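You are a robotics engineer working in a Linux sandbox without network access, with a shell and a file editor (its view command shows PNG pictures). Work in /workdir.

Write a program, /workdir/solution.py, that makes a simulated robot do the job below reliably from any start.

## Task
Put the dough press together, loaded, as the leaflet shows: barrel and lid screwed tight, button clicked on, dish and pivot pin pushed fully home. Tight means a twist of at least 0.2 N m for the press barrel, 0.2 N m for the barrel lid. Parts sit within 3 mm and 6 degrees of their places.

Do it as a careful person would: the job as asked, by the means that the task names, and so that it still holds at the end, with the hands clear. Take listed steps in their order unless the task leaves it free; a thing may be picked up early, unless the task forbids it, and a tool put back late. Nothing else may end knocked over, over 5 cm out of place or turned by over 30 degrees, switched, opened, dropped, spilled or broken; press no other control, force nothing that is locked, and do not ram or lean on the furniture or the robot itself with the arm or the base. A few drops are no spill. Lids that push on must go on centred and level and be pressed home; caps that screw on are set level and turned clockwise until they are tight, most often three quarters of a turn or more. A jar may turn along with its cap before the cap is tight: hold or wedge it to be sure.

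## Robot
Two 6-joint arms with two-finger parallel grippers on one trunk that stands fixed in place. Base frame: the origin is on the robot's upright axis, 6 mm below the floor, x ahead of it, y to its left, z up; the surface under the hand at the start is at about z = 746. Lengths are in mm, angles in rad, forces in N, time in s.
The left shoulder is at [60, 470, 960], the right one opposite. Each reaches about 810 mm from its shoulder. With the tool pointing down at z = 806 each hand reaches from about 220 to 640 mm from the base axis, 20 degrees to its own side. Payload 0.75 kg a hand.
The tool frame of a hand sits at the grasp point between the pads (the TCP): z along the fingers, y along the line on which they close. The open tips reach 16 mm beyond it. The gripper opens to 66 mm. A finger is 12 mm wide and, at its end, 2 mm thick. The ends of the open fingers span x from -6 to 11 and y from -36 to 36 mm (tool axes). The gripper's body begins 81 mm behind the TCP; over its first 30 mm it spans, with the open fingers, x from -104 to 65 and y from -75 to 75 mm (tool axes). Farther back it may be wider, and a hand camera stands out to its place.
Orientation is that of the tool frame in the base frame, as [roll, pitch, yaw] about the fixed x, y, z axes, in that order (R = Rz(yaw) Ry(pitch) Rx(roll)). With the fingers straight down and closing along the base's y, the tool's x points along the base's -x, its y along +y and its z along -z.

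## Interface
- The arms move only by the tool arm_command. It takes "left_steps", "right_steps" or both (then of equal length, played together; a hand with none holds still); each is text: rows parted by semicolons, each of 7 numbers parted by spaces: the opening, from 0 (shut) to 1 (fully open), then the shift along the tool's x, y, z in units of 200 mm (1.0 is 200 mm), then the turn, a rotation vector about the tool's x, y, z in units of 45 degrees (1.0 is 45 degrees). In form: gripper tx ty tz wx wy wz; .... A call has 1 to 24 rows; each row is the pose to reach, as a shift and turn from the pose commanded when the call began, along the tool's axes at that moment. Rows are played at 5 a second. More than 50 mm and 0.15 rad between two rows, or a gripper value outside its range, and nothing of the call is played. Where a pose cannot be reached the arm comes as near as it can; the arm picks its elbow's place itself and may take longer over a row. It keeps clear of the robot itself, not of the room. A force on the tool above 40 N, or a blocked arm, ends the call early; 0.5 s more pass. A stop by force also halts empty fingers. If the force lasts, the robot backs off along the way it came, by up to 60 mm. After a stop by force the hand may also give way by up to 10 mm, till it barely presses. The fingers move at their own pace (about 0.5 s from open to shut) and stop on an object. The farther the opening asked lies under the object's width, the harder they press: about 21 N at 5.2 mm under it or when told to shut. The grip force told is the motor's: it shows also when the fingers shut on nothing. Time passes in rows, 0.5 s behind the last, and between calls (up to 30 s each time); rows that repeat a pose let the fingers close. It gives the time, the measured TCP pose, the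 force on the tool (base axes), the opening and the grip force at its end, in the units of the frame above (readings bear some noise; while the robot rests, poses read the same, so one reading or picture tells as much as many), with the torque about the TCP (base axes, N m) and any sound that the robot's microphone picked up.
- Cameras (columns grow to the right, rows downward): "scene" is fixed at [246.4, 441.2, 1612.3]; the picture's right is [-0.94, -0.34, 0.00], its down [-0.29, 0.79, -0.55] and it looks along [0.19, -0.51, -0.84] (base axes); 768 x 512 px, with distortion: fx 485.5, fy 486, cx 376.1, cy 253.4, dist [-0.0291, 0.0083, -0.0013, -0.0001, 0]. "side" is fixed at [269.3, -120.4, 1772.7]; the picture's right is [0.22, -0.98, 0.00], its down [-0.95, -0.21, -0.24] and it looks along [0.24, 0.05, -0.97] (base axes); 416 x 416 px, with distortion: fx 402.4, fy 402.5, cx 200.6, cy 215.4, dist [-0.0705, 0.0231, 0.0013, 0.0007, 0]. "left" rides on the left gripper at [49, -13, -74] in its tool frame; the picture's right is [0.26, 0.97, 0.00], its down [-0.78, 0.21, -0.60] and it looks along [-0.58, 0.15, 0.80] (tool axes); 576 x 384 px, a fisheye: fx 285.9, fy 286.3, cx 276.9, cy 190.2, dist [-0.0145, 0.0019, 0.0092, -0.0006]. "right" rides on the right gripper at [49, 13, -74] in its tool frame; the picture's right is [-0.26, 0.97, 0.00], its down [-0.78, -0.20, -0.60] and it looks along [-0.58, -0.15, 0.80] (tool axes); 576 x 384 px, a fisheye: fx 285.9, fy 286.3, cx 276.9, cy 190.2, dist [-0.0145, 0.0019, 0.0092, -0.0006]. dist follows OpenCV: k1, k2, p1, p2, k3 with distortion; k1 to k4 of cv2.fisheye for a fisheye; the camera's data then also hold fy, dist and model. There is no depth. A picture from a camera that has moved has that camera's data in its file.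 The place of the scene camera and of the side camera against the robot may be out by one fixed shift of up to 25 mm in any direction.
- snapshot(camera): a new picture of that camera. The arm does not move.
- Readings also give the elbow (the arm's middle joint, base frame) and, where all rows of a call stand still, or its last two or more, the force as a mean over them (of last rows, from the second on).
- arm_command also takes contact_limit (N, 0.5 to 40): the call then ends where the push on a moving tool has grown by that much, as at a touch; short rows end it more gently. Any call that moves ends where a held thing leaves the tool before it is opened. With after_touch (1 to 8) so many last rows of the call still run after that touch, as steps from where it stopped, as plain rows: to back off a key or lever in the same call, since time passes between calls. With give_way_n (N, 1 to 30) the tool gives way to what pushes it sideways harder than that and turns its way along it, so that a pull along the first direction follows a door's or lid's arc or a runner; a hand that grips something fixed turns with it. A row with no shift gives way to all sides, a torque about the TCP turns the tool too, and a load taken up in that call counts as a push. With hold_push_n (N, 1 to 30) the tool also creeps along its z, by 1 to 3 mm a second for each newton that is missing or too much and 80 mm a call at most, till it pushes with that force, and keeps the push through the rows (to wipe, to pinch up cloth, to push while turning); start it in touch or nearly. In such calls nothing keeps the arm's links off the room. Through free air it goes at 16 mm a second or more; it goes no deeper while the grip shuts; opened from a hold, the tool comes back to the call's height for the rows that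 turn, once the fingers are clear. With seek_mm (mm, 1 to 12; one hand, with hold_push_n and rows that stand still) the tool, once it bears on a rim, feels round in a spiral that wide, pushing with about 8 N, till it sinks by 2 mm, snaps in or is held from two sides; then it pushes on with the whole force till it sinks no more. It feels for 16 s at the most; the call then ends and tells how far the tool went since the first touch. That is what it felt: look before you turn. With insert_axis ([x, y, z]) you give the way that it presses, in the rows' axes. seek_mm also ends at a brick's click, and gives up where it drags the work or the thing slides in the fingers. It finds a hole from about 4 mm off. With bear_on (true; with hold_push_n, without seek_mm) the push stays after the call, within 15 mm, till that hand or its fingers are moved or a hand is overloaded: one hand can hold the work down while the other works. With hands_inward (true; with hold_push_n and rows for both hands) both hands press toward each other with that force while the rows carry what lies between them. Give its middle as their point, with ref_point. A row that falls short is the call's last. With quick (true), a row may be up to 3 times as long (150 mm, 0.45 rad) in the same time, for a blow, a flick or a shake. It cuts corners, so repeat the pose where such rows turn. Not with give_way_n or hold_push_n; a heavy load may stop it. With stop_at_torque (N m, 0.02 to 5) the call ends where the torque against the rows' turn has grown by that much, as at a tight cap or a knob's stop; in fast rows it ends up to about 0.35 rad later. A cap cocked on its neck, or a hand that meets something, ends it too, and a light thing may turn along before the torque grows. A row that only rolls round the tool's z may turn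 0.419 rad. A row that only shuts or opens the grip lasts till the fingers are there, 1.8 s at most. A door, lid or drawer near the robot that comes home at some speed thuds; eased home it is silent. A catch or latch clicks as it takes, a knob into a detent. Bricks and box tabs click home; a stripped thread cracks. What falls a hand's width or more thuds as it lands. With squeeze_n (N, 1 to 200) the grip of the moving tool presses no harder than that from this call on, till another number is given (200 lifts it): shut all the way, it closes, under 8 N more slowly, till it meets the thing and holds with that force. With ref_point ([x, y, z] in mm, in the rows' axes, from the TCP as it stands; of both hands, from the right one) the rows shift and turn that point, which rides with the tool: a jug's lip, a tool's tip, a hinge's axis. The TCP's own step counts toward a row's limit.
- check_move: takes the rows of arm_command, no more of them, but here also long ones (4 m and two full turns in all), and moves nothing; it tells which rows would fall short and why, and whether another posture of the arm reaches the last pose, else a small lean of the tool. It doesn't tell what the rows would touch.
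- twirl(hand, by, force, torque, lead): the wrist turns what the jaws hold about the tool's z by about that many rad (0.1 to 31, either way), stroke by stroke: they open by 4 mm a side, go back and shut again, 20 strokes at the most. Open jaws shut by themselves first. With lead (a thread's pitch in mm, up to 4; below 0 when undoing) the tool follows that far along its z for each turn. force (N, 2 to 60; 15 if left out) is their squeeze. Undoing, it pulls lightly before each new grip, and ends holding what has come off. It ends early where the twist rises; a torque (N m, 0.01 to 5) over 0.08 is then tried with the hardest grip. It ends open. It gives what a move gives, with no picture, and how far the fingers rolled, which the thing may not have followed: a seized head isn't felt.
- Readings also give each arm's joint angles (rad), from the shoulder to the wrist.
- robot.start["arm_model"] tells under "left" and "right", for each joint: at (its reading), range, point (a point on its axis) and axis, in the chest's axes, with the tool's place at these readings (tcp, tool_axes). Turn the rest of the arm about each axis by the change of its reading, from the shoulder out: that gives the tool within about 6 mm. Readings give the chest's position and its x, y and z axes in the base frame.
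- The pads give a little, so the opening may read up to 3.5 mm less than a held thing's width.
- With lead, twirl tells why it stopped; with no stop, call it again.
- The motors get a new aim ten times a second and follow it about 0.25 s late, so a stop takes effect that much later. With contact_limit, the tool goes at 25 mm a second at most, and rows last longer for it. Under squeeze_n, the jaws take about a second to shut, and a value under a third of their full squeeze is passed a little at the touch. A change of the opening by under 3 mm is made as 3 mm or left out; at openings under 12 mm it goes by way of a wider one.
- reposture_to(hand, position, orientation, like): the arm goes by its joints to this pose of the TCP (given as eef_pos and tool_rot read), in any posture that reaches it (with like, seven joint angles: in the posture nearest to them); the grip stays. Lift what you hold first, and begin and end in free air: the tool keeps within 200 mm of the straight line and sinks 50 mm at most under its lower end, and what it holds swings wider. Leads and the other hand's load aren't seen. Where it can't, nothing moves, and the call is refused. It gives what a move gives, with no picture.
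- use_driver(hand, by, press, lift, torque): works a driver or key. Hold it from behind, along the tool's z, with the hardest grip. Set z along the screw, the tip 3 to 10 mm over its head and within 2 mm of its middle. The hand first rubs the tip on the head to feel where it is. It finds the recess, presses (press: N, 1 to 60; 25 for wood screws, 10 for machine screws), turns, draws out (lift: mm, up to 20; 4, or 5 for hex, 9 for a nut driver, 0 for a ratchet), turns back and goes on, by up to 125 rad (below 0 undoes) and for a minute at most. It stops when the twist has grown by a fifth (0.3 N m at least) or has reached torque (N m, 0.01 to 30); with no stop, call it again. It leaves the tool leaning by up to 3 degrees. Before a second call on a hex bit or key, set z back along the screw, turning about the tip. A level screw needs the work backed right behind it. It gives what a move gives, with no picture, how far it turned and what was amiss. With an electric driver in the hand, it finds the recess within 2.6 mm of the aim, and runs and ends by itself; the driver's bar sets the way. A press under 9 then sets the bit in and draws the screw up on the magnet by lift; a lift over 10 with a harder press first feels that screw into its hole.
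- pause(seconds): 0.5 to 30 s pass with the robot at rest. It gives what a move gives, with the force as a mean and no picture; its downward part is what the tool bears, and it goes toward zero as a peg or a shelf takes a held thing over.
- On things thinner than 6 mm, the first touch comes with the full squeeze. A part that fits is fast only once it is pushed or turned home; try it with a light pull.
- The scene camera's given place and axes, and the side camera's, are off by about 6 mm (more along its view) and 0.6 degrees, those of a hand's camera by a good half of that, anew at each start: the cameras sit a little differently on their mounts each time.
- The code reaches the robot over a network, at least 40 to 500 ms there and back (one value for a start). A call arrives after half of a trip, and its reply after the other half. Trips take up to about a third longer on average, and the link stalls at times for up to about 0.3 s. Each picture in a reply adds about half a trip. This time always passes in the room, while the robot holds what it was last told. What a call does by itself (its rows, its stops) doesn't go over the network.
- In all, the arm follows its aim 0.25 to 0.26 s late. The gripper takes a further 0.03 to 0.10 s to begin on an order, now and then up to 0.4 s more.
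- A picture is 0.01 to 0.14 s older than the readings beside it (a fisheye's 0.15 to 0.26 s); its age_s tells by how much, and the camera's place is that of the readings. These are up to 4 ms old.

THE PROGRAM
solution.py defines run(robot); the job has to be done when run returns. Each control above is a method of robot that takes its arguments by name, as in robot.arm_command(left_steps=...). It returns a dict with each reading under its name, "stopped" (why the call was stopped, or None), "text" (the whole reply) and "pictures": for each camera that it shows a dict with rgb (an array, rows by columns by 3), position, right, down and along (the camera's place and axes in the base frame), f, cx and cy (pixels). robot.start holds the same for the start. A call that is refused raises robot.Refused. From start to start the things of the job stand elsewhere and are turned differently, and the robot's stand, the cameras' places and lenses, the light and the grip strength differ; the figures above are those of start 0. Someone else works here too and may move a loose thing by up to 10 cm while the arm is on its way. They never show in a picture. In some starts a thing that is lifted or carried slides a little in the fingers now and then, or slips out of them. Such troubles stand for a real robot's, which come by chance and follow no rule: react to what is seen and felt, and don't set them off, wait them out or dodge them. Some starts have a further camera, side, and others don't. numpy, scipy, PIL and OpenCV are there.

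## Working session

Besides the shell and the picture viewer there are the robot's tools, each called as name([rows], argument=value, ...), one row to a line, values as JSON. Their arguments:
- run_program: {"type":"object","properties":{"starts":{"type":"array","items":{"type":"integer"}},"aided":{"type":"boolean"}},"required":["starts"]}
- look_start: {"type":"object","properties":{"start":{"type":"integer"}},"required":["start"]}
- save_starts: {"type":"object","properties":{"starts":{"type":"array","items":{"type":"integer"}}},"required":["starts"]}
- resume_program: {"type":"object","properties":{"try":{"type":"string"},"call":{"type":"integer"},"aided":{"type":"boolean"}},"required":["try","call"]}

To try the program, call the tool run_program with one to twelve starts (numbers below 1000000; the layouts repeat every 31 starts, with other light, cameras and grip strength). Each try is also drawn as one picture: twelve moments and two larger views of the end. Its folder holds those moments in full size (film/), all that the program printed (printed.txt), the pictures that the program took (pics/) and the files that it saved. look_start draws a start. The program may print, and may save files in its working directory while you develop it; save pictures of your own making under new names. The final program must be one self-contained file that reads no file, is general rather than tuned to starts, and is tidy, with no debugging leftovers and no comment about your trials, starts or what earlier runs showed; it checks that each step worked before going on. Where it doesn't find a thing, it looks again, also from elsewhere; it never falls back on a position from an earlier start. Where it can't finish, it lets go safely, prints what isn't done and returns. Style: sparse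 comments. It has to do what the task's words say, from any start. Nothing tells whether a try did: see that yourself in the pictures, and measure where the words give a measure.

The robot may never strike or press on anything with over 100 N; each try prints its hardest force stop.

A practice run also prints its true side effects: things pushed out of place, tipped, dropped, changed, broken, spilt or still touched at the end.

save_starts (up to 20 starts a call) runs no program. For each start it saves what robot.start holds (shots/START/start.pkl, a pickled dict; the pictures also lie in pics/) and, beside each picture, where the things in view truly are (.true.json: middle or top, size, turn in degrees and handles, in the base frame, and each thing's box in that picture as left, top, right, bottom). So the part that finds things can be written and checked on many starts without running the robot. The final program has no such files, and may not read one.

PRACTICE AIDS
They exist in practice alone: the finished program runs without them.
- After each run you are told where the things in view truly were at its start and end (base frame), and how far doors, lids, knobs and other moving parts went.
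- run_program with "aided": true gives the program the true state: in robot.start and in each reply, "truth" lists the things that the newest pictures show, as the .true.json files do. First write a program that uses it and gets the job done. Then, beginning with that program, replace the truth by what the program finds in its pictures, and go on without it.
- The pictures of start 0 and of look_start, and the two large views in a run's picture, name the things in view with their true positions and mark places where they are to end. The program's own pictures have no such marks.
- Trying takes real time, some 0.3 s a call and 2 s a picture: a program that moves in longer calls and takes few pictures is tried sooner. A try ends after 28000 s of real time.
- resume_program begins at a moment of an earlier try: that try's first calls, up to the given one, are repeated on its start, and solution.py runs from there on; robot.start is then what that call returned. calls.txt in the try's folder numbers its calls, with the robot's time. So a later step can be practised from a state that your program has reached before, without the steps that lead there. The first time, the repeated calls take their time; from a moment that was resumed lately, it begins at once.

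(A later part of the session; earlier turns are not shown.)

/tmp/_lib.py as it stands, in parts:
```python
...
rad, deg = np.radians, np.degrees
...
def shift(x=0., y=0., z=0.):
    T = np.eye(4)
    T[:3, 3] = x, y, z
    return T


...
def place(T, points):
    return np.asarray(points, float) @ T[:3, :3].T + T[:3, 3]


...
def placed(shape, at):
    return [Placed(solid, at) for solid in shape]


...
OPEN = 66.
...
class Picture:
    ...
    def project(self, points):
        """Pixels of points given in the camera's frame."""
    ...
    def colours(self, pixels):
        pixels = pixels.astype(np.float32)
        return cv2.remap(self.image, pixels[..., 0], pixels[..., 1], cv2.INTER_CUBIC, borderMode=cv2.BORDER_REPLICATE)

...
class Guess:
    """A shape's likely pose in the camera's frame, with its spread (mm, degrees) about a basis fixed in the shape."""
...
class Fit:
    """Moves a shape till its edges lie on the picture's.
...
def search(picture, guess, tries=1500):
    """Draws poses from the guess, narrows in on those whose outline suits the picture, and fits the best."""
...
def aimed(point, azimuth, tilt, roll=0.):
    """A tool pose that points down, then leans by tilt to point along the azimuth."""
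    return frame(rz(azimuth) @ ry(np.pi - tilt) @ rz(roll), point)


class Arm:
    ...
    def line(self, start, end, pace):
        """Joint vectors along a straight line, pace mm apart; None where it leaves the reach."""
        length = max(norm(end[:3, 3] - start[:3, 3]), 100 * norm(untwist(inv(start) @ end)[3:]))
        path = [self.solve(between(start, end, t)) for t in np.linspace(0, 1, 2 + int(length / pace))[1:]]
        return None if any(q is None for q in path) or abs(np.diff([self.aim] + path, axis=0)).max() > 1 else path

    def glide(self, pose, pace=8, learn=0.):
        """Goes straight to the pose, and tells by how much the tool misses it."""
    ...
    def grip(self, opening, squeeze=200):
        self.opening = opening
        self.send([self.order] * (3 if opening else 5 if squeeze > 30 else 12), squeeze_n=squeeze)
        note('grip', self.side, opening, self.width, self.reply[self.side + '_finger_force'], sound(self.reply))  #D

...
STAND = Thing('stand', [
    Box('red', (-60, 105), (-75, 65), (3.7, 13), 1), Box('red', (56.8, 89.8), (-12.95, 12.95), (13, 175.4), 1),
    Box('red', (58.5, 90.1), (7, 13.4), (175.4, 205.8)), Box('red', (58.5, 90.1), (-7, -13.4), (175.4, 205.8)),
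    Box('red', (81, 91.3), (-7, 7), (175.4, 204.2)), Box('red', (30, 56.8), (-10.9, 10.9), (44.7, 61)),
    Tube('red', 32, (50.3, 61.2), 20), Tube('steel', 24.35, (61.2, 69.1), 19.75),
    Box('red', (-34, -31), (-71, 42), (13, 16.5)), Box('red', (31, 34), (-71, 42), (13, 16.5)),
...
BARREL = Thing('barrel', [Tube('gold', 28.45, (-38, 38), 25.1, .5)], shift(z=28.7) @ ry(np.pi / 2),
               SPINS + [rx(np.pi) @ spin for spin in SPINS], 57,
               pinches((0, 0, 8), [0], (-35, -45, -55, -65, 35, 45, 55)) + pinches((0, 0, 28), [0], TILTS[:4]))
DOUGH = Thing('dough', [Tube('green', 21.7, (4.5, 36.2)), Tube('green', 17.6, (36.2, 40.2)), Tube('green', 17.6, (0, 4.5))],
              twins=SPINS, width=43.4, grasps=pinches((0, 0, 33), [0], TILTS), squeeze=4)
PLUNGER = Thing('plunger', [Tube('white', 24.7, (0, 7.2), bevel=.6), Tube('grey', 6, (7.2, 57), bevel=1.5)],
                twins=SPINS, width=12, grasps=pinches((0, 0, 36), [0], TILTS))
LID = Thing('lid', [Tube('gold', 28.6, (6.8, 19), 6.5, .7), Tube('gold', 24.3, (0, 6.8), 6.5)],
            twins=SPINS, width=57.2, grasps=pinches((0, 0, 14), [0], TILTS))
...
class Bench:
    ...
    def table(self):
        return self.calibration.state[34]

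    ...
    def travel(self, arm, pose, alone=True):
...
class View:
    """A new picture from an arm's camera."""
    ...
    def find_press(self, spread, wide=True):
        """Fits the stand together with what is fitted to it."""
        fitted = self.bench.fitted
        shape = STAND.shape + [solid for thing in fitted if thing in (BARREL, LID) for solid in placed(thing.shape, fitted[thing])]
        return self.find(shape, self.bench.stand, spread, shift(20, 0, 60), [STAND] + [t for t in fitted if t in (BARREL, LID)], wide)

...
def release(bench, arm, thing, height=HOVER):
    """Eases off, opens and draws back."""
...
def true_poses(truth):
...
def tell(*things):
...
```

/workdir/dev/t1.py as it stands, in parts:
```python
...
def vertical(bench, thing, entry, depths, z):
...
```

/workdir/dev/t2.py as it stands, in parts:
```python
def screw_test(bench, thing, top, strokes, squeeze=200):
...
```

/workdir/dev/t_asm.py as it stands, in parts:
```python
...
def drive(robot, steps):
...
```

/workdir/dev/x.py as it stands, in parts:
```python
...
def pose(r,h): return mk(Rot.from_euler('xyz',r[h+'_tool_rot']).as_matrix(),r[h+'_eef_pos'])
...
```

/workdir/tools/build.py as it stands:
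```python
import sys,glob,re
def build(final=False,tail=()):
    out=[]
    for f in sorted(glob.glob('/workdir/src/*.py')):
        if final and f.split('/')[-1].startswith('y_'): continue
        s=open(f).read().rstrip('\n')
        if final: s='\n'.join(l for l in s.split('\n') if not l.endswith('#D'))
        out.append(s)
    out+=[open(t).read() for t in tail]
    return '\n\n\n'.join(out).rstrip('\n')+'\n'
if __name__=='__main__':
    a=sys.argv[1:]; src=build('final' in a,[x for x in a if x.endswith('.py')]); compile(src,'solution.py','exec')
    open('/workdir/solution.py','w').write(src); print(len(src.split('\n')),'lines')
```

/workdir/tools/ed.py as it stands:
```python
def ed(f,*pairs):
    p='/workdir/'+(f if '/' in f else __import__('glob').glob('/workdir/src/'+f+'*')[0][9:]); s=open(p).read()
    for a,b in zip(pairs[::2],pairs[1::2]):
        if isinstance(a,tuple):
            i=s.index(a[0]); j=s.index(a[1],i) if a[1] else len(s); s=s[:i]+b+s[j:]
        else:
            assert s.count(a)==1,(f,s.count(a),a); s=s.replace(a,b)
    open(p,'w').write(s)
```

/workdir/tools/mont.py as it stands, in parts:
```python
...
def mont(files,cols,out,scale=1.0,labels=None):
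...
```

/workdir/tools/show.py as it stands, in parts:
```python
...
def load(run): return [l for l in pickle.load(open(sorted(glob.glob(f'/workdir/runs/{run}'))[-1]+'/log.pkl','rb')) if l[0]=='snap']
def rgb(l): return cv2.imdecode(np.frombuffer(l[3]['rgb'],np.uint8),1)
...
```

resume_program(try="012_start10", call=171, aided=true)

```text
start 10: the program ran to its end; ended at 476 s after 118 calls; force stops 0; side effects: none; picture: runs/014_start10/film.png
truly, at the start (base frame, mm): dough press stand middle [464.0, 6.0, 851.0], turned -93.0 degrees; catch dish middle [316.0, 68.0, 757.0], turned -69.0 degrees; noodle die middle [386.0, 222.0, 756.0], turned -91.0 degrees; dough roll middle [584.0, 285.0, 773.0], turned -94.0 degrees; plunger middle [325.0, -126.0, 777.0], turned 132.0 degrees; press lever middle [581.0, -217.0, 760.0], turned -72.0 degrees; pivot pin middle [359.0, -238.0, 762.0], turned -62.0 degrees; press barrel middle [507.0, 166.0, 777.0], turned -61.0 degrees; barrel lid middle [473.0, -182.0, 758.0], turned -94.0 degrees; thrust button middle [587.0, 164.0, 757.0], turned -128.0 degrees; pin cradle middle [357.0, -241.0, 756.0], turned -61.0 degrees; dough saucer middle [584.0, 285.0, 755.0], turned -94.0 degrees; blue tiffin tin middle [542.0, -476.0, 769.0], turned -3.0 degrees; pink tray middle [339.0, -560.0, 763.0], turned -93.0 degrees; leaflet middle [762.0, 77.0, 881.0], turned -94.0 degrees
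truly, at the end (base frame, mm): dough press stand middle [405.0, 20.0, 851.0], turned -73.0 degrees; catch dish middle [383.0, 36.0, 772.0], turned -73.0 degrees; noodle die middle [404.0, 43.0, 821.0], turned 46.0 degrees; dough roll middle [584.0, 285.0, 773.0], turned -94.0 degrees; plunger middle [325.0, -126.0, 777.0], turned 132.0 degrees; press lever middle [581.0, -217.0, 760.0], turned -72.0 degrees; pivot pin middle [359.0, -238.0, 762.0], turned -62.0 degrees; press barrel middle [403.0, 44.0, 848.0], turned 54.0 degrees; barrel lid middle [473.0, -182.0, 758.0], turned -94.0 degrees; thrust button middle [587.0, 164.0, 757.0], turned -128.0 degrees; pin cradle middle [357.0, -241.0, 756.0], turned -61.0 degrees; dough saucer middle [584.0, 285.0, 755.0], turned -94.0 degrees; leaflet middle [762.0, 77.0, 881.0], turned -94.0 degrees; blue tiffin tin middle [542.0, -476.0, 769.0], turned -3.0 degrees
```

```bash
cd /workdir && grep -E "turn|TRUE barrel|fit|q " runs/013_start9/out.txt | sed 's/  */ /g' | cut -c1-150 | head -84; echo; grep -E "turn|TRUE barrel" runs/014_start10/out.txt | sed 's/  */ /g' | cut -c1-150 | awk 'NR<14 || NR%8==0'
```

```text
203 q [-0.91 0.78 0.93 0.05 1.46 -0.35] [-0.91 0.79 0.92 0.05 1.46 1.05]
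204 travel right [ 380. -440. 975.89] q [ 0.11 -0.2 2.07 0.02 1.05 0.09] vias 0 miss [-1.37 0.14 0.48] w 65.50 
205 travel left [402.06 36.76 928.89] q [-0.91 0.77 0.82 0.05 1.58 0.35] vias 1 miss [-0.85 -1.93 4.29] w 66.10 
207 fit ['stand'] score 0.65 n 341 moved [-1.33 1.46 0.24] [ 0.02 -0.16 -0.38]
211 TRUE barrel [ 0.1 0.6 106. ] yaw 132 tilt 0 [ 68. 144.]
212 turn 30 lag 13.82 M 0.05 F [ 4.1 -5.8 -4.5] w 57.20 52.00 [816.0, 892.0] 0 
213 turn 20 lag 11.57 M 0.10 F [ 10.2 -12.9 -2.7] w 57.20 42.00 [816.0, 892.0] 0 
214 turn 10 lag 9.18 M 0.10 F [ 6. -8.1 -5.6] w 57.20 32.00 [816.0, 892.0] 0 
215 turn 0 lag 9.95 M 0.05 F [ 6.5 -7.8 -6.4] w 57.20 22.00 [816.0, 892.0] 0 
216 turn -10 lag 5.13 M 0.12 F [ 10.2 -12.5 -2.8] w 57.20 12.00 [816.0, 892.0] 0 
217 turn -20 lag 10.79 M 0.07 F [ 2.2 -2.1 -8. ] w 57.20 2.00 [816.0, 892.0] 0 
218 turn -30 lag 7.78 M 0.07 F [ 5.2 -7.6 -8.9] w 57.20 -8.00 [816.0, 892.0] 0 
219 turn -40 lag 11.42 M 0.10 F [ 6. -5.1 -12.2] w 57.20 -18.00 [816.0, 892.0] 0 
221 TRUE barrel [ 0.1 0.6 106. ] yaw 53 tilt 0 [ 68. 144.]
223 TRUE barrel [ 0.1 0.6 106. ] yaw 53 tilt 0 [ 68. 144.]
224 turn 30 lag 7.27 M 0.11 F [-1.2 1.5 3.6] w 56.20 -28.00 [816.0, 892.0] 0 
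225 turn 20 lag 7.37 M 0.03 F [-9.2 12.4 2.2] w 56.20 -38.00 [816.0, 892.0] 0 
226 turn 10 lag 7.34 M 0.09 F [-10.5 13.6 2.2] w 56.20 -48.00 [816.0, 892.0] 0 
227 turn 0 lag 7.26 M 0.08 F [-3.6 6.1 4.3] w 56.20 -58.00 [815.0, 892.0] 0 
228 turn -10 lag 6.23 M 0.05 F [-2.5 2.3 4. ] w 56.20 -68.00 [815.0, 891.0] 0 
229 turn -20 lag 4.80 M 0.12 F [-4. 5.1 3.1] w 56.20 -78.00 [815.0, 891.0] 0 
230 turn -30 lag 6.25 M 0.10 F [0.2 0.7 6. ] w 56.20 -88.00 [815.0, 891.0] 0 
231 turn -40 lag 7.98 M 0.06 F [0. 1.3 5.1] w 56.20 -98.00 [815.0, 891.0] 0 
233 TRUE barrel [ 0.1 0.6 105. ] yaw -27 tilt 0 [ 67. 143.]
235 TRUE barrel [ 1. 0.3 105. ] yaw -27 tilt 0 [ 67. 143.]
236 turn 30 lag 6.81 M -0.01 F [ 2.5 -1.5 6. ] w 57.20 -108.00 [815.0, 891.0] 0 
237 turn 20 lag 5.86 M 0.07 F [-2.8 3.9 4. ] w 57.20 -118.00 [815.0, 891.0] 0 
238 turn 10 lag 2.55 M 0.07 F [ 1.7 -1.3 7.1] w 57.20 -128.00 [815.0, 891.0] 0 
239 turn 0 lag 1.91 M 0.07 F [ 1.6 -1.2 3.7] w 57.20 -138.00 [815.0, 891.0] 0 
240 turn -10 lag 4.44 M 0.07 F [2.2 0.5 4.6] w 57.20 -148.00 [815.0, 891.0] 0 
241 turn -20 lag 6.80 M 0.06 F [1. 0.4 5.6] w 57.20 -158.00 [815.0, 891.0] 0 
242 turn -30 lag 6.54 M 0.04 F [ 4.6 -4.2 8.7] w 57.20 -168.00 [815.0, 891.0] 0 
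243 turn -40 lag 6.80 M 0.06 F [-1.2 2.3 3.6] w 57.20 -178.00 [814.0, 891.0] 0 
245 TRUE barrel [ 1. 0.3 105. ] yaw -107 tilt 0 [ 67. 143.]
247 TRUE barrel [ 1. 0.3 105. ] yaw -107 tilt 0 [ 66. 143.]
248 turn 30 lag 4.28 M 0.10 F [ 1.8 -2.2 -12.5] w 56.20 173.00 [814.0, 890.0] 0 
249 turn 20 lag 4.43 M 0.07 F [ 0.2 1.2 -15. ] w 56.20 163.00 [814.0, 890.0] 0 
250 turn 10 lag 10.83 M 0.05 F [ -2. 3.3 -11.3] w 56.20 153.00 [814.0, 890.0] 0 
251 turn 0 lag 7.40 M 0.09 F [ -4.2 6.9 -16.8] w 56.20 143.00 [814.0, 890.0] 0 
252 turn -10 lag 7.32 M 0.10 F [ -0.5 3.9 -16.3] w 56.20 133.00 [814.0, 890.0] 0 
253 turn -20 lag 4.51 M 0.09 F [ -1.2 2.3 -15.6] w 56.20 123.00 [814.0, 890.0] 0 
254 turn -30 lag 7.25 M 0.10 F [ 0.4 0.8 -16.5] w 56.20 113.00 [814.0, 890.0] 0 
255 turn -40 lag 7.97 M 0.07 F [ 1. -0.2 -15. ] w 56.20 103.00 [814.0, 890.0] 0 
257 TRUE barrel [ -0.2 -0.3 104. ] yaw 174 tilt 0 [ 66. 142.]
259 TRUE barrel [ -0.2 -0.3 104. ] yaw 174 tilt 0 [ 66. 142.]
260 turn 30 lag 10.10 M 0.05 F [ 7.6 -10.2 0.3] w 57.20 93.00 [814.0, 890.0] 0 
261 turn 20 lag 4.96 M 0.06 F [ 9. -9.9 1.1] w 57.20 83.00 [814.0, 890.0] 0 
262 turn 10 lag 7.40 M 0.08 F [ 3.6 -4.8 0.9] w 57.20 73.00 [814.0, 890.0] 0 
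263 turn 0 lag 5.26 M 0.06 F [-1. 0.2 -1.1] w 57.20 63.00 [814.0, 890.0] 0 
264 turn -10 lag 6.79 M 0.05 F [-0.2 -0.8 -3.7] w 57.20 53.00 [813.0, 889.0] 0 
265 turn -20 lag 4.23 M 0.08 F [ 3. -5.5 -1.6] w 57.20 43.00 [813.0, 889.0] 0 
266 turn -30 lag 3.21 M 0.12 F [ 4.2 -5.3 0.3] w 57.20 33.00 [813.0, 889.0] 0 
267 turn -40 lag 1.80 M 0.04 F [ 2. -2.2 0.5] w 57.20 23.00 [813.0, 889.0] 0 
269 TRUE barrel [ -0.2 -0.3 103. ] yaw 94 tilt 0 [ 65. 141.]
271 TRUE barrel [ -0.2 -0.3 103. ] yaw 93 tilt 0 [ 65. 141.]
272 turn 30 lag 3.02 M 0.12 F [ 1.9 -0.4 6.2] w 56.30 13.00 [813.0, 889.0] 0 
273 turn 20 lag 4.83 M 0.05 F [-4.1 7.2 1.1] w 56.20 4.00 [813.0, 889.0] 0 
274 turn 10 lag 4.02 M 0.03 F [-6.1 8.1 1.3] w 56.20 -6.00 [813.0, 889.0] 0 
275 turn 0 lag 3.02 M 0.05 F [-4.3 4.8 1.1] w 56.20 -16.00 [813.0, 889.0] 0 
276 turn -10 lag 8.22 M 0.07 F [-3.6 4.2 1.4] w 56.20 -26.00 [813.0, 889.0] 0 
277 turn -20 lag 5.23 M 0.07 F [ 1. -1.6 1. ] w 56.20 -36.00 [813.0, 889.0] 0 
278 turn -30 lag 9.42 M 0.08 F [ 1.7 -2.4 1.7] w 56.20 -46.00 [813.0, 889.0] 0 
279 turn -40 lag 2.93 M 0.04 F [-3.5 2.4 2. ] w 56.20 -56.00 [813.0, 889.0] 0 
281 TRUE barrel [ -0.2 -0.3 103. ] yaw 15 tilt 0 [ 65. 141.]
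283 TRUE barrel [ -0.2 -0.3 103. ] yaw 15 tilt 0 [ 65. 141.]
284 turn 30 lag 5.64 M 0.04 F [ 1. -3.5 -9.2] w 57.10 -66.00 [812.0, 888.0] 0 
285 turn 20 lag 6.25 M 0.05 F [ -2.3 2.2 -12.7] w 57.10 -76.00 [812.0, 888.0] 0 
286 turn 10 lag 1.29 M 0.03 F [ 5.9 -8.2 -8.7] w 57.10 -87.00 [812.0, 888.0] 0 
287 turn 0 lag 3.40 M 0.08 F [ 1. -4. -9.9] w 57.10 -96.00 [812.0, 888.0] 0 
288 turn -10 lag 4.98 M 0.12 F [ 4.1 -7.2 -10.1] w 57.10 -106.00 [812.0, 888.0] 0 
289 turn -20 lag 2.77 M 0.05 F [ 5.5 -9.6 -7.9] w 57.10 -116.00 [812.0, 888.0] 0 
290 turn -30 lag 2.15 M 0.03 F [ 7.8 -12.7 -3.9] w 57.10 -126.00 [812.0, 888.0] 0 
291 turn -40 lag -0.08 M 0.04 F [ 5.6 -9.8 -8.8] w 57.10 -136.00 [812.0, 888.0] 0 
293 TRUE barrel [ -0.2 -0.3 102. ] yaw -65 tilt 0 [ 64. 140.]
295 TRUE barrel [ -0.2 -0.3 102. ] yaw -66 tilt 0 [ 64. 140.]
296 turn 30 lag 6.34 M 0.06 F [-2.8 4.7 -0.2] w 56.30 -144.00 [812.0, 888.0] 0 
297 turn 20 lag 7.44 M 0.04 F [-8.7 11.2 -0.2] w 56.30 -154.00 [812.0, 888.0] 0 
298 turn 10 lag 2.37 M 0.05 F [-9.5 11.3 0.8] w 56.30 -164.00 [812.0, 888.0] 0 
299 turn 0 lag 4.00 M 0.04 F [-6.3 6.4 1.2] w 56.30 -174.00 [812.0, 888.0] 0 
300 turn -10 lag 2.48 M 0.04 F [-2.9 3.8 1.1] w 56.30 176.00 [811.0, 887.0] 0 
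301 turn -20 lag 4.17 M 0.05 F [-1.7 1.5 4. ] w 56.30 166.00 [811.0, 887.0] 0 
302 turn -30 lag 0.54 M 0.08 F [ 1.7 -1.5 5.6] w 56.30 156.00 [811.0, 887.0] 0 
303 turn -40 lag 0.87 M 0.08 F [ 2.7 -1.5 7.3] w 56.30 146.00 [811.0, 887.0] 0 
305 TRUE barrel [ -0.2 -0.3 101. ] yaw -143 tilt 0 [ 63. 139.]

179 TRUE barrel [ -0.7 1.1 101. ] yaw 120 tilt 180 [ 62. 139.]
180 turn 30 lag 12.64 M 0.06 F [-3.9 4.6 1. ] w 56.20 38.00 [810.0, 887.0] 180 
181 turn 20 lag 9.03 M 0.12 F [-1.6 0.2 6.1] w 56.20 28.00 [810.0, 886.0] 180 
182 turn 10 lag 14.51 M 0.10 F [-1.3 1.9 5.6] w 56.20 18.00 [810.0, 886.0] 180 
183 turn 0 lag 9.59 M 0.12 F [-0.6 0.1 4.9] w 56.20 8.00 [810.0, 887.0] 180 
184 turn -10 lag 10.67 M 0.09 F [-0.9 1.4 5.7] w 56.20 -2.00 [810.0, 886.0] 180 
185 turn -20 lag 14.34 M 0.14 F [-1.9 4.1 5.6] w 56.20 -12.00 [810.0, 886.0] 180 
186 turn -30 lag 7.63 M 0.13 F [-1.3 1.9 4.2] w 56.20 -22.00 [810.0, 886.0] 180 
187 turn -40 lag 15.55 M 0.12 F [-3.2 3.7 4.5] w 56.20 -32.00 [810.0, 886.0] 180 
189 TRUE barrel [ -0.7 1.1 100. ] yaw 41 tilt 180 [ 62. 138.]
191 TRUE barrel [ -0.1 -0.2 101. ] yaw 42 tilt 180 [ 63. 139.]
192 turn 30 lag 8.07 M 0.05 F [-5.1 5.6 -7.8] w 57.10 -41.00 [813.0, 890.0] 179 
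193 turn 20 lag 7.37 M 0.04 F [ 4.3 -3.6 -3.1] w 57.10 -51.00 [813.0, 890.0] 178 
196 turn -10 lag 2.01 M 0.03 F [ 1.9 -1. -4.8] w 57.10 -81.00 [812.0, 890.0] 178 
206 turn 10 lag 1.83 M 0.01 F [ 0.6 -0.5 0.8] w 56.20 -141.00 [811.0, 887.0] 180 
216 turn 30 lag 8.28 M 0.05 F [ 10.4 -14.1 0. ] w 57.10 160.00 [810.0, 887.0] 180 
225 TRUE barrel [ -0.7 1.1 100. ] yaw 163 tilt 180 [ 62. 138.]
234 turn -30 lag -0.15 M 0.03 F [ 0.1 0.4 -5.2] w 56.20 20.00 [810.0, 887.0] 180 
244 turn -10 lag 1.64 M -0.02 F [-0.5 2.5 0.2] w 57.10 -40.00 [810.0, 888.0] 179 
254 turn 10 lag 4.05 M 0.02 F [ 9.2 -11.4 -2.8] w 56.30 -99.00 [810.0, 887.0] 179 
264 turn 30 lag 7.85 M 0.06 F [ 10.1 -11.4 1. ] w 57.10 -158.00 [810.0, 887.0] 180 
273 TRUE barrel [ -1. 0.1 100. ] yaw -155 tilt 180 [ 62. 138.]
282 turn -30 lag -0.77 M 0.06 F [ 4.7 -3.7 0.5] w 56.30 63.00 [810.0, 887.0] 180 
```

```bash
cd /workdir && RAW=1 SC=2.2 BOX=160,60,380,330 python3 tools/show.py 012_start10:143,152 014_start10:175 012_start9:174,184 013_start9:207
```

```text
(no output)
```

View /workdir/v/m.png

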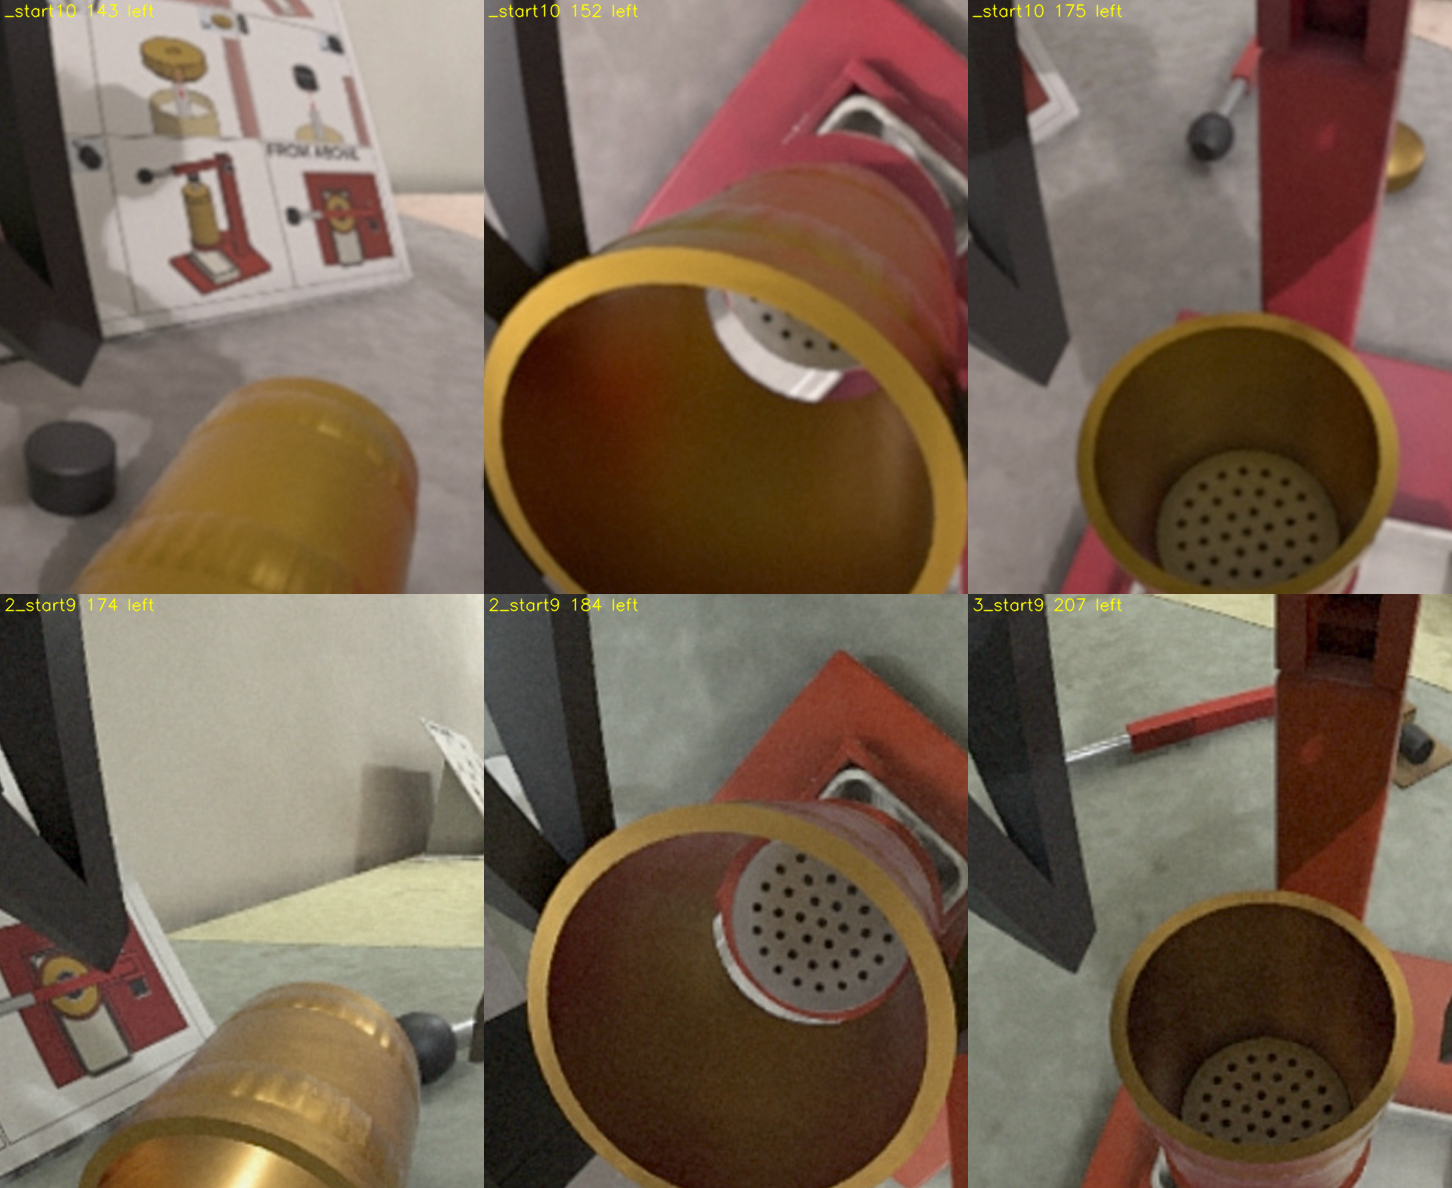

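```bash
cd /workdir && cat > /tmp/u.py <<'EOF'
import sys; sys.path.insert(0,'/workdir/tools')
from L import *
from show import load,rgb
ims=[];labs=[]
for run,call,z,flip in (('012_start10',158,119,1),('012_start10',170,100,1),('014_start10',288,100,1),('012_start9',190,120,0),('012_start9',202,106,0),('013_start9',320,101,0)):
    l=min(load(run),key=lambda l:abs(l[2]-call)); p=Picture({**l[3],'rgb':rgb(l)})
    S=true_poses(l[9])[STAND]
    g=Guess(STAND.shape+placed(BARREL.shape,shift(z=z)),inv(l[7])@S,(4,4,4,1,1,1)); f=search(p,g)
    f2=Fit(p,Guess(BARREL.shape,f.pose@shift(z=z),(.5,.5,1,.3,.3,.1),blockers=[(STAND.shape,f.pose)])); T=f2.pose; eye=inv(T)[:3,3]; a0=np.arctan2(eye[1],eye[0])
    A,Z=np.meshgrid(a0+np.linspace(-1.1,1.1,240),np.linspace(42,-42,673))
    U=p.project(place(T,np.stack([28.6*np.cos(A),28.6*np.sin(A),Z],-1)))
    im=np.clip(p.colours(U)*1.4,0,255).astype(np.uint8)[:,:,::-1].copy()
    if flip: im=im[::-1].copy()
    for zz in (38,33,28,23,18):
        for s in (1,-1): cv2.line(im,(0,int((42-s*zz)*8)),(14,int((42-s*zz)*8)),(255,0,0),1)
    ims.append(im); labs.append(f'{run[-7:]} {f.score:.2f}')
mont(ims,6,'/workdir/v/m.png',1.,labs)
EOF
python3 /tmp/u.py
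cat >> dev/t2.py <<'EOF'


def recapture(bench):
    arm = bench.left
    def tool(a, S): return S @ aimed((0, 0, 140), rad(a), 0)
    arm.opening = OPEN
    bench.travel(arm, shift(z=40) @ tool(0, bench.stand))
    arm.glide(shift(z=25) @ tool(0, bench.stand), 5, .6)
    S = View(bench, arm).find_press((1.5, 1.5, 1.5, .35, .35, .35)).world
    arm.glide(shift(z=8) @ tool(0, S), 5, .6)
    arm.glide(tool(0, S), 3, .6)
    arm.grip(0); tell(BARREL)
    for a, z in ((0, 3), (0, 5), (0, 7), (10, 9), (20, 12), (20, 9), (15, 7), (10, 6), (5, 5), (0, 4), (-10, 3), (-20, 1), (-30, -1)):
        arm.glide(shift(z=z) @ tool(a, S), 3); tell(BARREL)
    release(bench, arm, BARREL); tell(BARREL)
def run(robot): drive(robot, [place_stand, dish, die, barrel, recapture])
EOF
python3 tools/build.py dev/t_asm.py dev/t1.py dev/t2.py
```

```text
1623 lines
```

View /workdir/v/m.png

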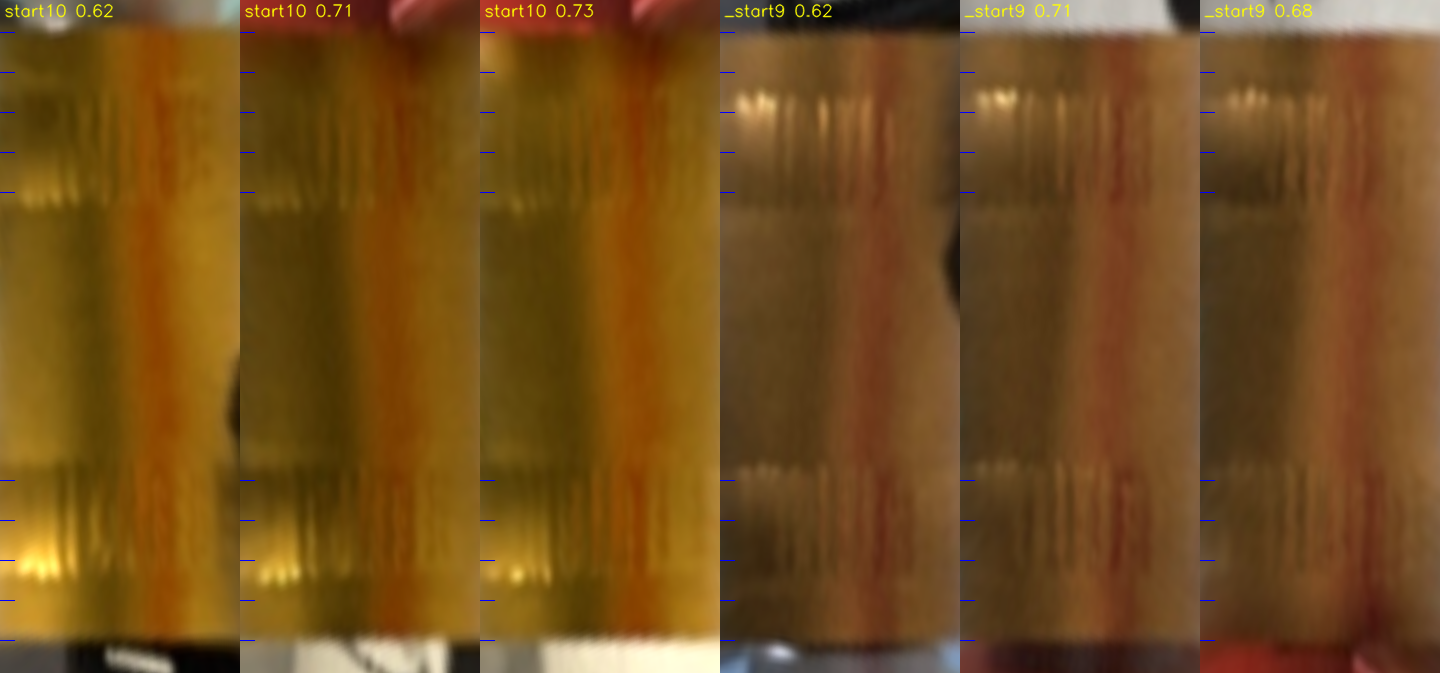

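resume_program(try="012_start10", call=171, aided=true)

```text
start 10: the program ran to its end; ended at 338 s after 24 calls; force stops 0; side effects: none; picture: runs/015_start10/film.png
truly, at the start (base frame, mm): dough press stand middle [464.0, 6.0, 851.0], turned -93.0 degrees; catch dish middle [316.0, 68.0, 757.0], turned -69.0 degrees; noodle die middle [386.0, 222.0, 756.0], turned -91.0 degrees; dough roll middle [584.0, 285.0, 773.0], turned -94.0 degrees; plunger middle [325.0, -126.0, 777.0], turned 132.0 degrees; press lever middle [581.0, -217.0, 760.0], turned -72.0 degrees; pivot pin middle [359.0, -238.0, 762.0], turned -62.0 degrees; press barrel middle [507.0, 166.0, 777.0], turned -61.0 degrees; barrel lid middle [473.0, -182.0, 758.0], turned -94.0 degrees; thrust button middle [587.0, 164.0, 757.0], turned -128.0 degrees; pin cradle middle [357.0, -241.0, 756.0], turned -61.0 degrees; dough saucer middle [584.0, 285.0, 755.0], turned -94.0 degrees; blue tiffin tin middle [542.0, -476.0, 769.0], turned -3.0 degrees; pink tray middle [339.0, -560.0, 763.0], turned -93.0 degrees; leaflet middle [762.0, 77.0, 881.0], turned -94.0 degrees
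truly, at the end (base frame, mm): dough press stand middle [405.0, 20.0, 851.0], turned -73.0 degrees; catch dish middle [383.0, 36.0, 772.0], turned -73.0 degrees; noodle die middle [404.0, 43.0, 821.0], turned 47.0 degrees; dough roll middle [584.0, 285.0, 773.0], turned -94.0 degrees; plunger middle [325.0, -126.0, 777.0], turned 132.0 degrees; press lever middle [581.0, -217.0, 760.0], turned -72.0 degrees; pivot pin middle [359.0, -238.0, 762.0], turned -62.0 degrees; press barrel middle [404.0, 44.0, 848.0], turned 21.0 degrees; barrel lid middle [473.0, -182.0, 758.0], turned -94.0 degrees; thrust button middle [587.0, 164.0, 757.0], turned -128.0 degrees; pink tray middle [339.0, -560.0, 763.0], turned -93.0 degrees; blue tiffin tin middle [542.0, -476.0, 769.0], turned -3.0 degrees; pin cradle middle [357.0, -241.0, 756.0], turned -61.0 degrees; tiffin lid middle [533.0, -636.0, 762.0], turned -93.0 degrees; dough saucer middle [584.0, 285.0, 755.0], turned -94.0 degrees; leaflet middle [762.0, 77.0, 881.0], turned -94.0 degrees
```

```bash
cd /workdir && grep -E "glide|TRUE barrel" runs/015_start10/out.txt | sed 's/  */ /g' | cut -c1-150
```

```text
174 glide left [402.96 38.9 912.52] miss [-0.23 -1.3 4.47] [-0.57 -0.16 -0.02] F [ 1.6 -1.8 3. ] [ 0.17 0.07 -0.02] w 66.10 
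176 glide left [403.28 41.93 897.11] miss [-0.06 0.27 0.87] [-0.04 -0.04 0.03] F [ 1.4 -2.2 3.6] [0.1 0.14 0.02] w 66.10 
177 glide left [403.28 41.93 889.11] miss [ 0.02 -0.05 0.88] [-0.02 -0.15 0.1 ] F [ 0.2 -2.2 3.6] [0.15 0.14 0.02] w 66.10 
178 TRUE barrel [ -0.7 1.1 101. ] yaw 121 tilt 180 [ 62. 139.]
179 glide left [403.28 41.93 892.11] miss [-0.06 0.67 -2.15] [0.2 0.14 0.06] F [-8. 9.3 -4.2] [-0.16 -0.34 0.02] w 56.30 
179 TRUE barrel [ -1. 0.1 101. ] yaw 121 tilt 180 [ 62. 139.]
180 glide left [403.28 41.93 894.11] miss [-0.06 0.77 -4.15] [0.21 0.14 0.06] F [-6.2 7.4 -2.6] [-0.15 -0.31 0.03] w 56.30 
180 TRUE barrel [ -1. 0.1 101. ] yaw 121 tilt 180 [ 62. 139.]
181 glide left [403.28 41.93 896.11] miss [ 0.05 2.17 -5.75] [0.49 0.35 0.12] F [-6.8 9.6 -4.8] [-0.2 -0.32 -0.02] w 56.30 
181 TRUE barrel [ -1. 0.1 101. ] yaw 121 tilt 179 [ 62. 140.]
182 glide left [403.28 41.93 898.11] miss [-0.47 1.18 -6.53] [ 0.44 0.74 -0.15] F [ 1.7 -1.8 -0.5] [ 0.14 0.04 -0.01] w 56.30 
182 TRUE barrel [ -1. 0.1 102. ] yaw 131 tilt 178 [ 63. 142.]
183 glide left [403.28 41.93 901.11] miss [-0.69 1.65 -7.63] [0.63 0.76 0.18] F [-8.3 9.6 -4.6] [-0.2 -0.14 0. ] w 56.30 
183 TRUE barrel [ -2. 0.4 104. ] yaw 141 tilt 178 [ 65. 143.]
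184 glide left [403.28 41.93 898.11] miss [-0.55 1.2 -6.63] [0.51 0.69 0.15] F [ 2.2 -3.1 0.4] [0.23 0.08 0. ] w 56.30 
184 TRUE barrel [ -1. 0.1 103. ] yaw 141 tilt 179 [ 64. 141.]
185 glide left [403.28 41.93 896.11] miss [-0.11 0.56 -5.81] [0.16 0.55 0.27] F [-1.7 2.8 -1.5] [-0.05 -0.12 0.01] w 56.30 
185 TRUE barrel [ -0.1 -0.2 101. ] yaw 136 tilt 179 [ 63. 140.]
186 glide left [403.28 41.93 895.11] miss [ 0.41 0.87 -4.91] [0.24 0.59 0.35] F [-1.1 1.7 -1.2] [-0.07 0.02 0.05] w 56.30 
186 TRUE barrel [ -0.7 1.1 101. ] yaw 132 tilt 179 [ 63. 140.]
187 glide left [403.28 41.93 894.11] miss [ 0.33 0.79 -3.92] [0.14 0.62 0.36] F [ 0.8 -0.9 0.9] [0.2 0.1 0.02] w 56.30 
187 TRUE barrel [ -1. 0.1 101. ] yaw 127 tilt 179 [ 63. 140.]
188 glide left [403.28 41.93 893.11] miss [ 0.54 0.49 -3.3 ] [0.09 0.53 0.48] F [ 2. -1.8 4.1] [0.24 0.04 0.04] w 56.30 
188 TRUE barrel [ -0.7 1.1 101. ] yaw 122 tilt 180 [ 62. 139.]
189 glide left [403.28 41.93 892.11] miss [ 0.36 0.29 -3.08] [-0.05 0.31 1.11] F [ 3.3 -4.9 9.8] [0.12 0.26 0.18] w 56.20 
189 TRUE barrel [ -0.7 1.1 100. ] yaw 114 tilt 180 [ 62. 138.]
190 glide left [403.28 41.93 890.11] miss [ 0.4 0.2 -1.38] [-0.15 0.33 1.01] F [-4.2 5.7 5.6] [-0.14 -0.16 0.18] w 56.20 
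190 TRUE barrel [ -0.7 1.1 100. ] yaw 104 tilt 180 [ 62. 138.]
191 glide left [403.28 41.93 888.11] miss [0.65 0.3 0.51] [-0.13 0.37 0.86] F [-1.3 1.6 7.4] [ 0.02 -0.17 0.15] w 56.20 
191 TRUE barrel [ -0.7 1.1 100. ] yaw 94 tilt 180 [ 62. 138.]
194 glide left [404. 42.09 933.62] miss [-0.92 -0.95 1.94] [-0.18 0.39 -0.01] F [-0.5 0.7 -4.1] [-0.12 -0.19 0. ] w 66.10 
194 TRUE barrel [ -0.7 1.1 100. ] yaw 94 tilt 180 [ 62. 138.]
```

```bash
cd /workdir && sed -i 's/for a, z in ((0, 3).*/for a, z in ((10, 8), (20, 14), (30, 18), (30, 14), (25, 11), (20, 9), (15, 8), (10, 7), (5, 6), (0, 4), (-10, 3), (-20, 1), (-30, -1)):/' dev/t2.py; python3 tools/build.py dev/t_asm.py dev/t1.py dev/t2.py
```

```text
1623 lines
```

resume_program(try="012_start10", call=171, aided=true)

```text
start 10: the program ran to its end; ended at 339 s after 24 calls; force stops 0; side effects: none; picture: runs/016_start10/film.png
truly, at the start (base frame, mm): dough press stand middle [464.0, 6.0, 851.0], turned -93.0 degrees; catch dish middle [316.0, 68.0, 757.0], turned -69.0 degrees; noodle die middle [386.0, 222.0, 756.0], turned -91.0 degrees; dough roll middle [584.0, 285.0, 773.0], turned -94.0 degrees; plunger middle [325.0, -126.0, 777.0], turned 132.0 degrees; press lever middle [581.0, -217.0, 760.0], turned -72.0 degrees; pivot pin middle [359.0, -238.0, 762.0], turned -62.0 degrees; press barrel middle [507.0, 166.0, 777.0], turned -61.0 degrees; barrel lid middle [473.0, -182.0, 758.0], turned -94.0 degrees; thrust button middle [587.0, 164.0, 757.0], turned -128.0 degrees; pin cradle middle [357.0, -241.0, 756.0], turned -61.0 degrees; dough saucer middle [584.0, 285.0, 755.0], turned -94.0 degrees; blue tiffin tin middle [542.0, -476.0, 769.0], turned -3.0 degrees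; pink tray middle [339.0, -560.0, 763.0], turned -93.0 degrees; leaflet middle [762.0, 77.0, 881.0], turned -94.0 degrees
truly, at the end (base frame, mm): dough press stand middle [405.0, 20.0, 851.0], turned -73.0 degrees; catch dish middle [383.0, 36.0, 772.0], turned -73.0 degrees; noodle die middle [404.0, 43.0, 821.0], turned 47.0 degrees; dough roll middle [584.0, 285.0, 773.0], turned -94.0 degrees; plunger middle [325.0, -126.0, 777.0], turned 132.0 degrees; press lever middle [581.0, -217.0, 760.0], turned -72.0 degrees; pivot pin middle [359.0, -238.0, 762.0], turned -62.0 degrees; press barrel middle [404.0, 44.0, 848.0], turned 21.0 degrees; barrel lid middle [473.0, -182.0, 758.0], turned -94.0 degrees; thrust button middle [587.0, 164.0, 757.0], turned -128.0 degrees; pink tray middle [339.0, -560.0, 763.0], turned -93.0 degrees; blue tiffin tin middle [542.0, -476.0, 769.0], turned -3.0 degrees; pin cradle middle [357.0, -241.0, 756.0], turned -61.0 degrees; tiffin lid middle [533.0, -636.0, 762.0], turned -93.0 degrees; dough saucer middle [584.0, 285.0, 755.0], turned -94.0 degrees; leaflet middle [762.0, 77.0, 881.0], turned -94.0 degrees
```

```bash
cd /workdir && grep -E "TRUE barrel" runs/016_start10/out.txt | sed 's/  */ /g' | cut -c1-150; python3 - <<'EOF'
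import pickle
s=pickle.load(open('/workdir/shots/9/start.pkl','rb')); print(s['text'][:600])
L=pickle.load(open('/workdir/runs/013_start9/log.pkl','rb')); m=[l for l in L if l[0]=='move'][-5][5]; print(m.keys()); print([t for t in m['truth'] if 'barrel' in t['name']])
EOF
```

```text
178 TRUE barrel [ -0.7 1.1 101. ] yaw 121 tilt 180 [ 62. 139.]
179 TRUE barrel [ -1. 0.1 102. ] yaw 131 tilt 179 [ 63. 141.]
180 TRUE barrel [ -1. 0.1 107. ] yaw 141 tilt 178 [ 68. 147.]
181 TRUE barrel [ -1. 0.1 111. ] yaw 151 tilt 178 [ 72. 150.]
182 TRUE barrel [ -0.7 1.1 110. ] yaw 151 tilt 178 [ 70. 149.]
183 TRUE barrel [ -1. 0.1 104. ] yaw 146 tilt 179 [ 66. 143.]
184 TRUE barrel [ -1. 0.1 103. ] yaw 141 tilt 179 [ 64. 141.]
185 TRUE barrel [ -1. 0.1 101. ] yaw 136 tilt 179 [ 62. 140.]
186 TRUE barrel [ -1. 0.1 101. ] yaw 132 tilt 180 [ 62. 139.]
187 TRUE barrel [ -1. 0.1 101. ] yaw 127 tilt 180 [ 62. 139.]
188 TRUE barrel [ -1. 0.1 101. ] yaw 122 tilt 180 [ 62. 139.]
189 TRUE barrel [ -1. 0.1 100. ] yaw 113 tilt 180 [ 62. 138.]
190 TRUE barrel [ -0.7 1.1 100. ] yaw 104 tilt 180 [ 62. 138.]
191 TRUE barrel [ -0.7 1.1 100. ] yaw 94 tilt 180 [ 62. 138.]
194 TRUE barrel [ -0.7 1.1 100. ] yaw 94 tilt 180 [ 62. 138.]
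t: 0.0
left_eef_pos: [269.5, 108.2, 1083.1]
left_tool_rot: [3.131, -0.005, 3.14]
left_contact_force: [0.6, -0.8, 0.0]
left_moment: [0.0, -0.01, -0.02]
left_gripper_width: 66.1
left_finger_force: 0.1
left_joint angles: [1.045, 0.22, 0.0, 1.208, 0.0, 1.726, 1.044]
left_elbow: [122.0, 363.0, 1240.1]
right_eef_pos: [275.9, -90.0, 1073.4]
right_tool_rot: [-3.131, -0.007, 3.14]
right_contact_force: [0.2, 1.5, -0.1]
right_moment: [-0.05, 0.03, 0.0]
right_gripper_width: 66.1
right_finger_force: 0.1
right_joint angles: [1.054, 0.29, 0.0, 1.138, 0.002, 1.726, 1.054]
right_elbow: [130.0, -345.9, 1230.1]

dict_keys(['stopped', 'text', 't', 'left_eef_pos', 'left_tool_rot', 'left_contact_force', 'left_moment', 'left_gripper_width', 'left_finger_force', 'left_joint angles', 'left_elbow', 'right_eef_pos', 'right_tool_rot', 'right_contact_force', 'right_moment', 'right_gripper_width', 'right_finger_force', 'right_joint angles', 'right_elbow', "left joints allow a turn about the tool's z of", 'chest position', 'chest axes', 'truth'])
[{'name': 'press barrel', 'centre': [400.0, 45.0, 849.0], 'size': [58.0, 58.0, 76.0], 'yaw': 67.0, 'tilt': 0, 'foot_top_z': [811.0, 887.0]}, {'name': 'barrel lid', 'centre': [328.0, -188.0, 758.0], 'size': [58.0, 58.0, 19.0], 'yaw': -174.0, 'tilt': 0, 'foot_top_z': [748.0, 767.0]}]
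```

```bash
cd /workdir
cat > /tmp/e.py <<'EOF'
import sys; sys.path.insert(0,'/workdir/tools')
from ed import ed
ed('dev/t2.py',("def recapture",None),'''def screw_more(bench): screw_test(bench, BARREL, 138, 4)
def dough(bench): vertical(bench, DOUGH, 58, (55, 50, 44, 38, 33, 31), 130)
def plunger(bench): vertical(bench, PLUNGER, 18, (17, 14, 11, 8, 5, 2, 0), 140)
def lid(bench): vertical(bench, LID, 46, (42, 30, 16, 11, 8, 5, 2, -1), 150)
def screw_lid(bench): screw_test(bench, LID, 153, 6)
def run(robot): drive(robot, [place_stand, dish, die, barrel, screw_barrel, screw_more, dough, plunger, lid, screw_lid])
''')
EOF
python3 /tmp/e.py; python3 tools/build.py dev/t_asm.py dev/t1.py dev/t2.py; tail -2 runs/013_start9/calls.txt | cut -c1-200; ls runs/013_start9
```

```text
1615 lines
320 581.1 s snapshot
321 582.1 s arm_command
calls.txt
cp_321_screw_barrel.pkl
film
film.png
log.pkl
out.txt
pics
printed.txt
solution.py
```

resume_program(try="013_start9", call=321, aided=true)

```text
start 9: the program ran to its end; ended at 614 s after 17 calls; force stops 0; side effects: press barrel is still touched; picture: runs/017_start9/film.png
truly, at the start (base frame, mm): dough press stand middle [381.0, 22.0, 851.0], turned 172.0 degrees; catch dish middle [409.0, 331.0, 757.0], turned -169.0 degrees; noodle die middle [599.0, 169.0, 755.0], turned 66.0 degrees; dough roll middle [591.0, 318.0, 773.0], turned -84.0 degrees; plunger middle [356.0, 188.0, 777.0], turned -16.0 degrees; press lever middle [595.0, -128.0, 759.0], turned -120.0 degrees; pivot pin middle [478.0, -204.0, 762.0], turned -111.0 degrees; press barrel middle [633.0, 43.0, 777.0], turned 106.0 degrees; barrel lid middle [328.0, -188.0, 758.0], turned -174.0 degrees; thrust button middle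 [439.0, 185.0, 756.0], turned -92.0 degrees; pin cradle middle [475.0, -204.0, 756.0], turned -110.0 degrees
truly, at the end (base frame, mm): dough press stand middle [403.0, -1.0, 851.0], turned -73.0 degrees; catch dish middle [381.0, 16.0, 772.0], turned -73.0 degrees; noodle die middle [402.0, 23.0, 820.0], turned 77.0 degrees; dough roll middle [591.0, 318.0, 773.0], turned -84.0 degrees; plunger middle [283.0, 147.0, 777.0], turned -16.0 degrees; press lever middle [595.0, -128.0, 759.0], turned -120.0 degrees; pivot pin middle [478.0, -204.0, 762.0], turned -112.0 degrees; press barrel middle [401.0, 22.0, 848.0], turned 60.0 degrees; barrel lid middle [328.0, -188.0, 758.0], turned -174.0 degrees; thrust button middle [439.0, 185.0, 756.0], turned -92.0 degrees; pink tray middle [408.0, -512.0, 763.0], turned -89.0 degrees; pin cradle middle [475.0, -204.0, 756.0], turned -110.0 degrees; blue tiffin tin middle [604.0, -413.0, 769.0], turned 1.0 degrees; dough saucer middle [591.0, 318.0, 755.0], turned -84.0 degrees; tiffin lid middle [608.0, -573.0, 762.0], turned -89.0 degrees; leaflet middle [818.0, 154.0, 881.0], turned -92.0 degrees
FAILED screw_more Trouble('the left arm stopped: stopped in row 3 (left hand): the held thing left the tool; the commanded pose is now the measured one')
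```

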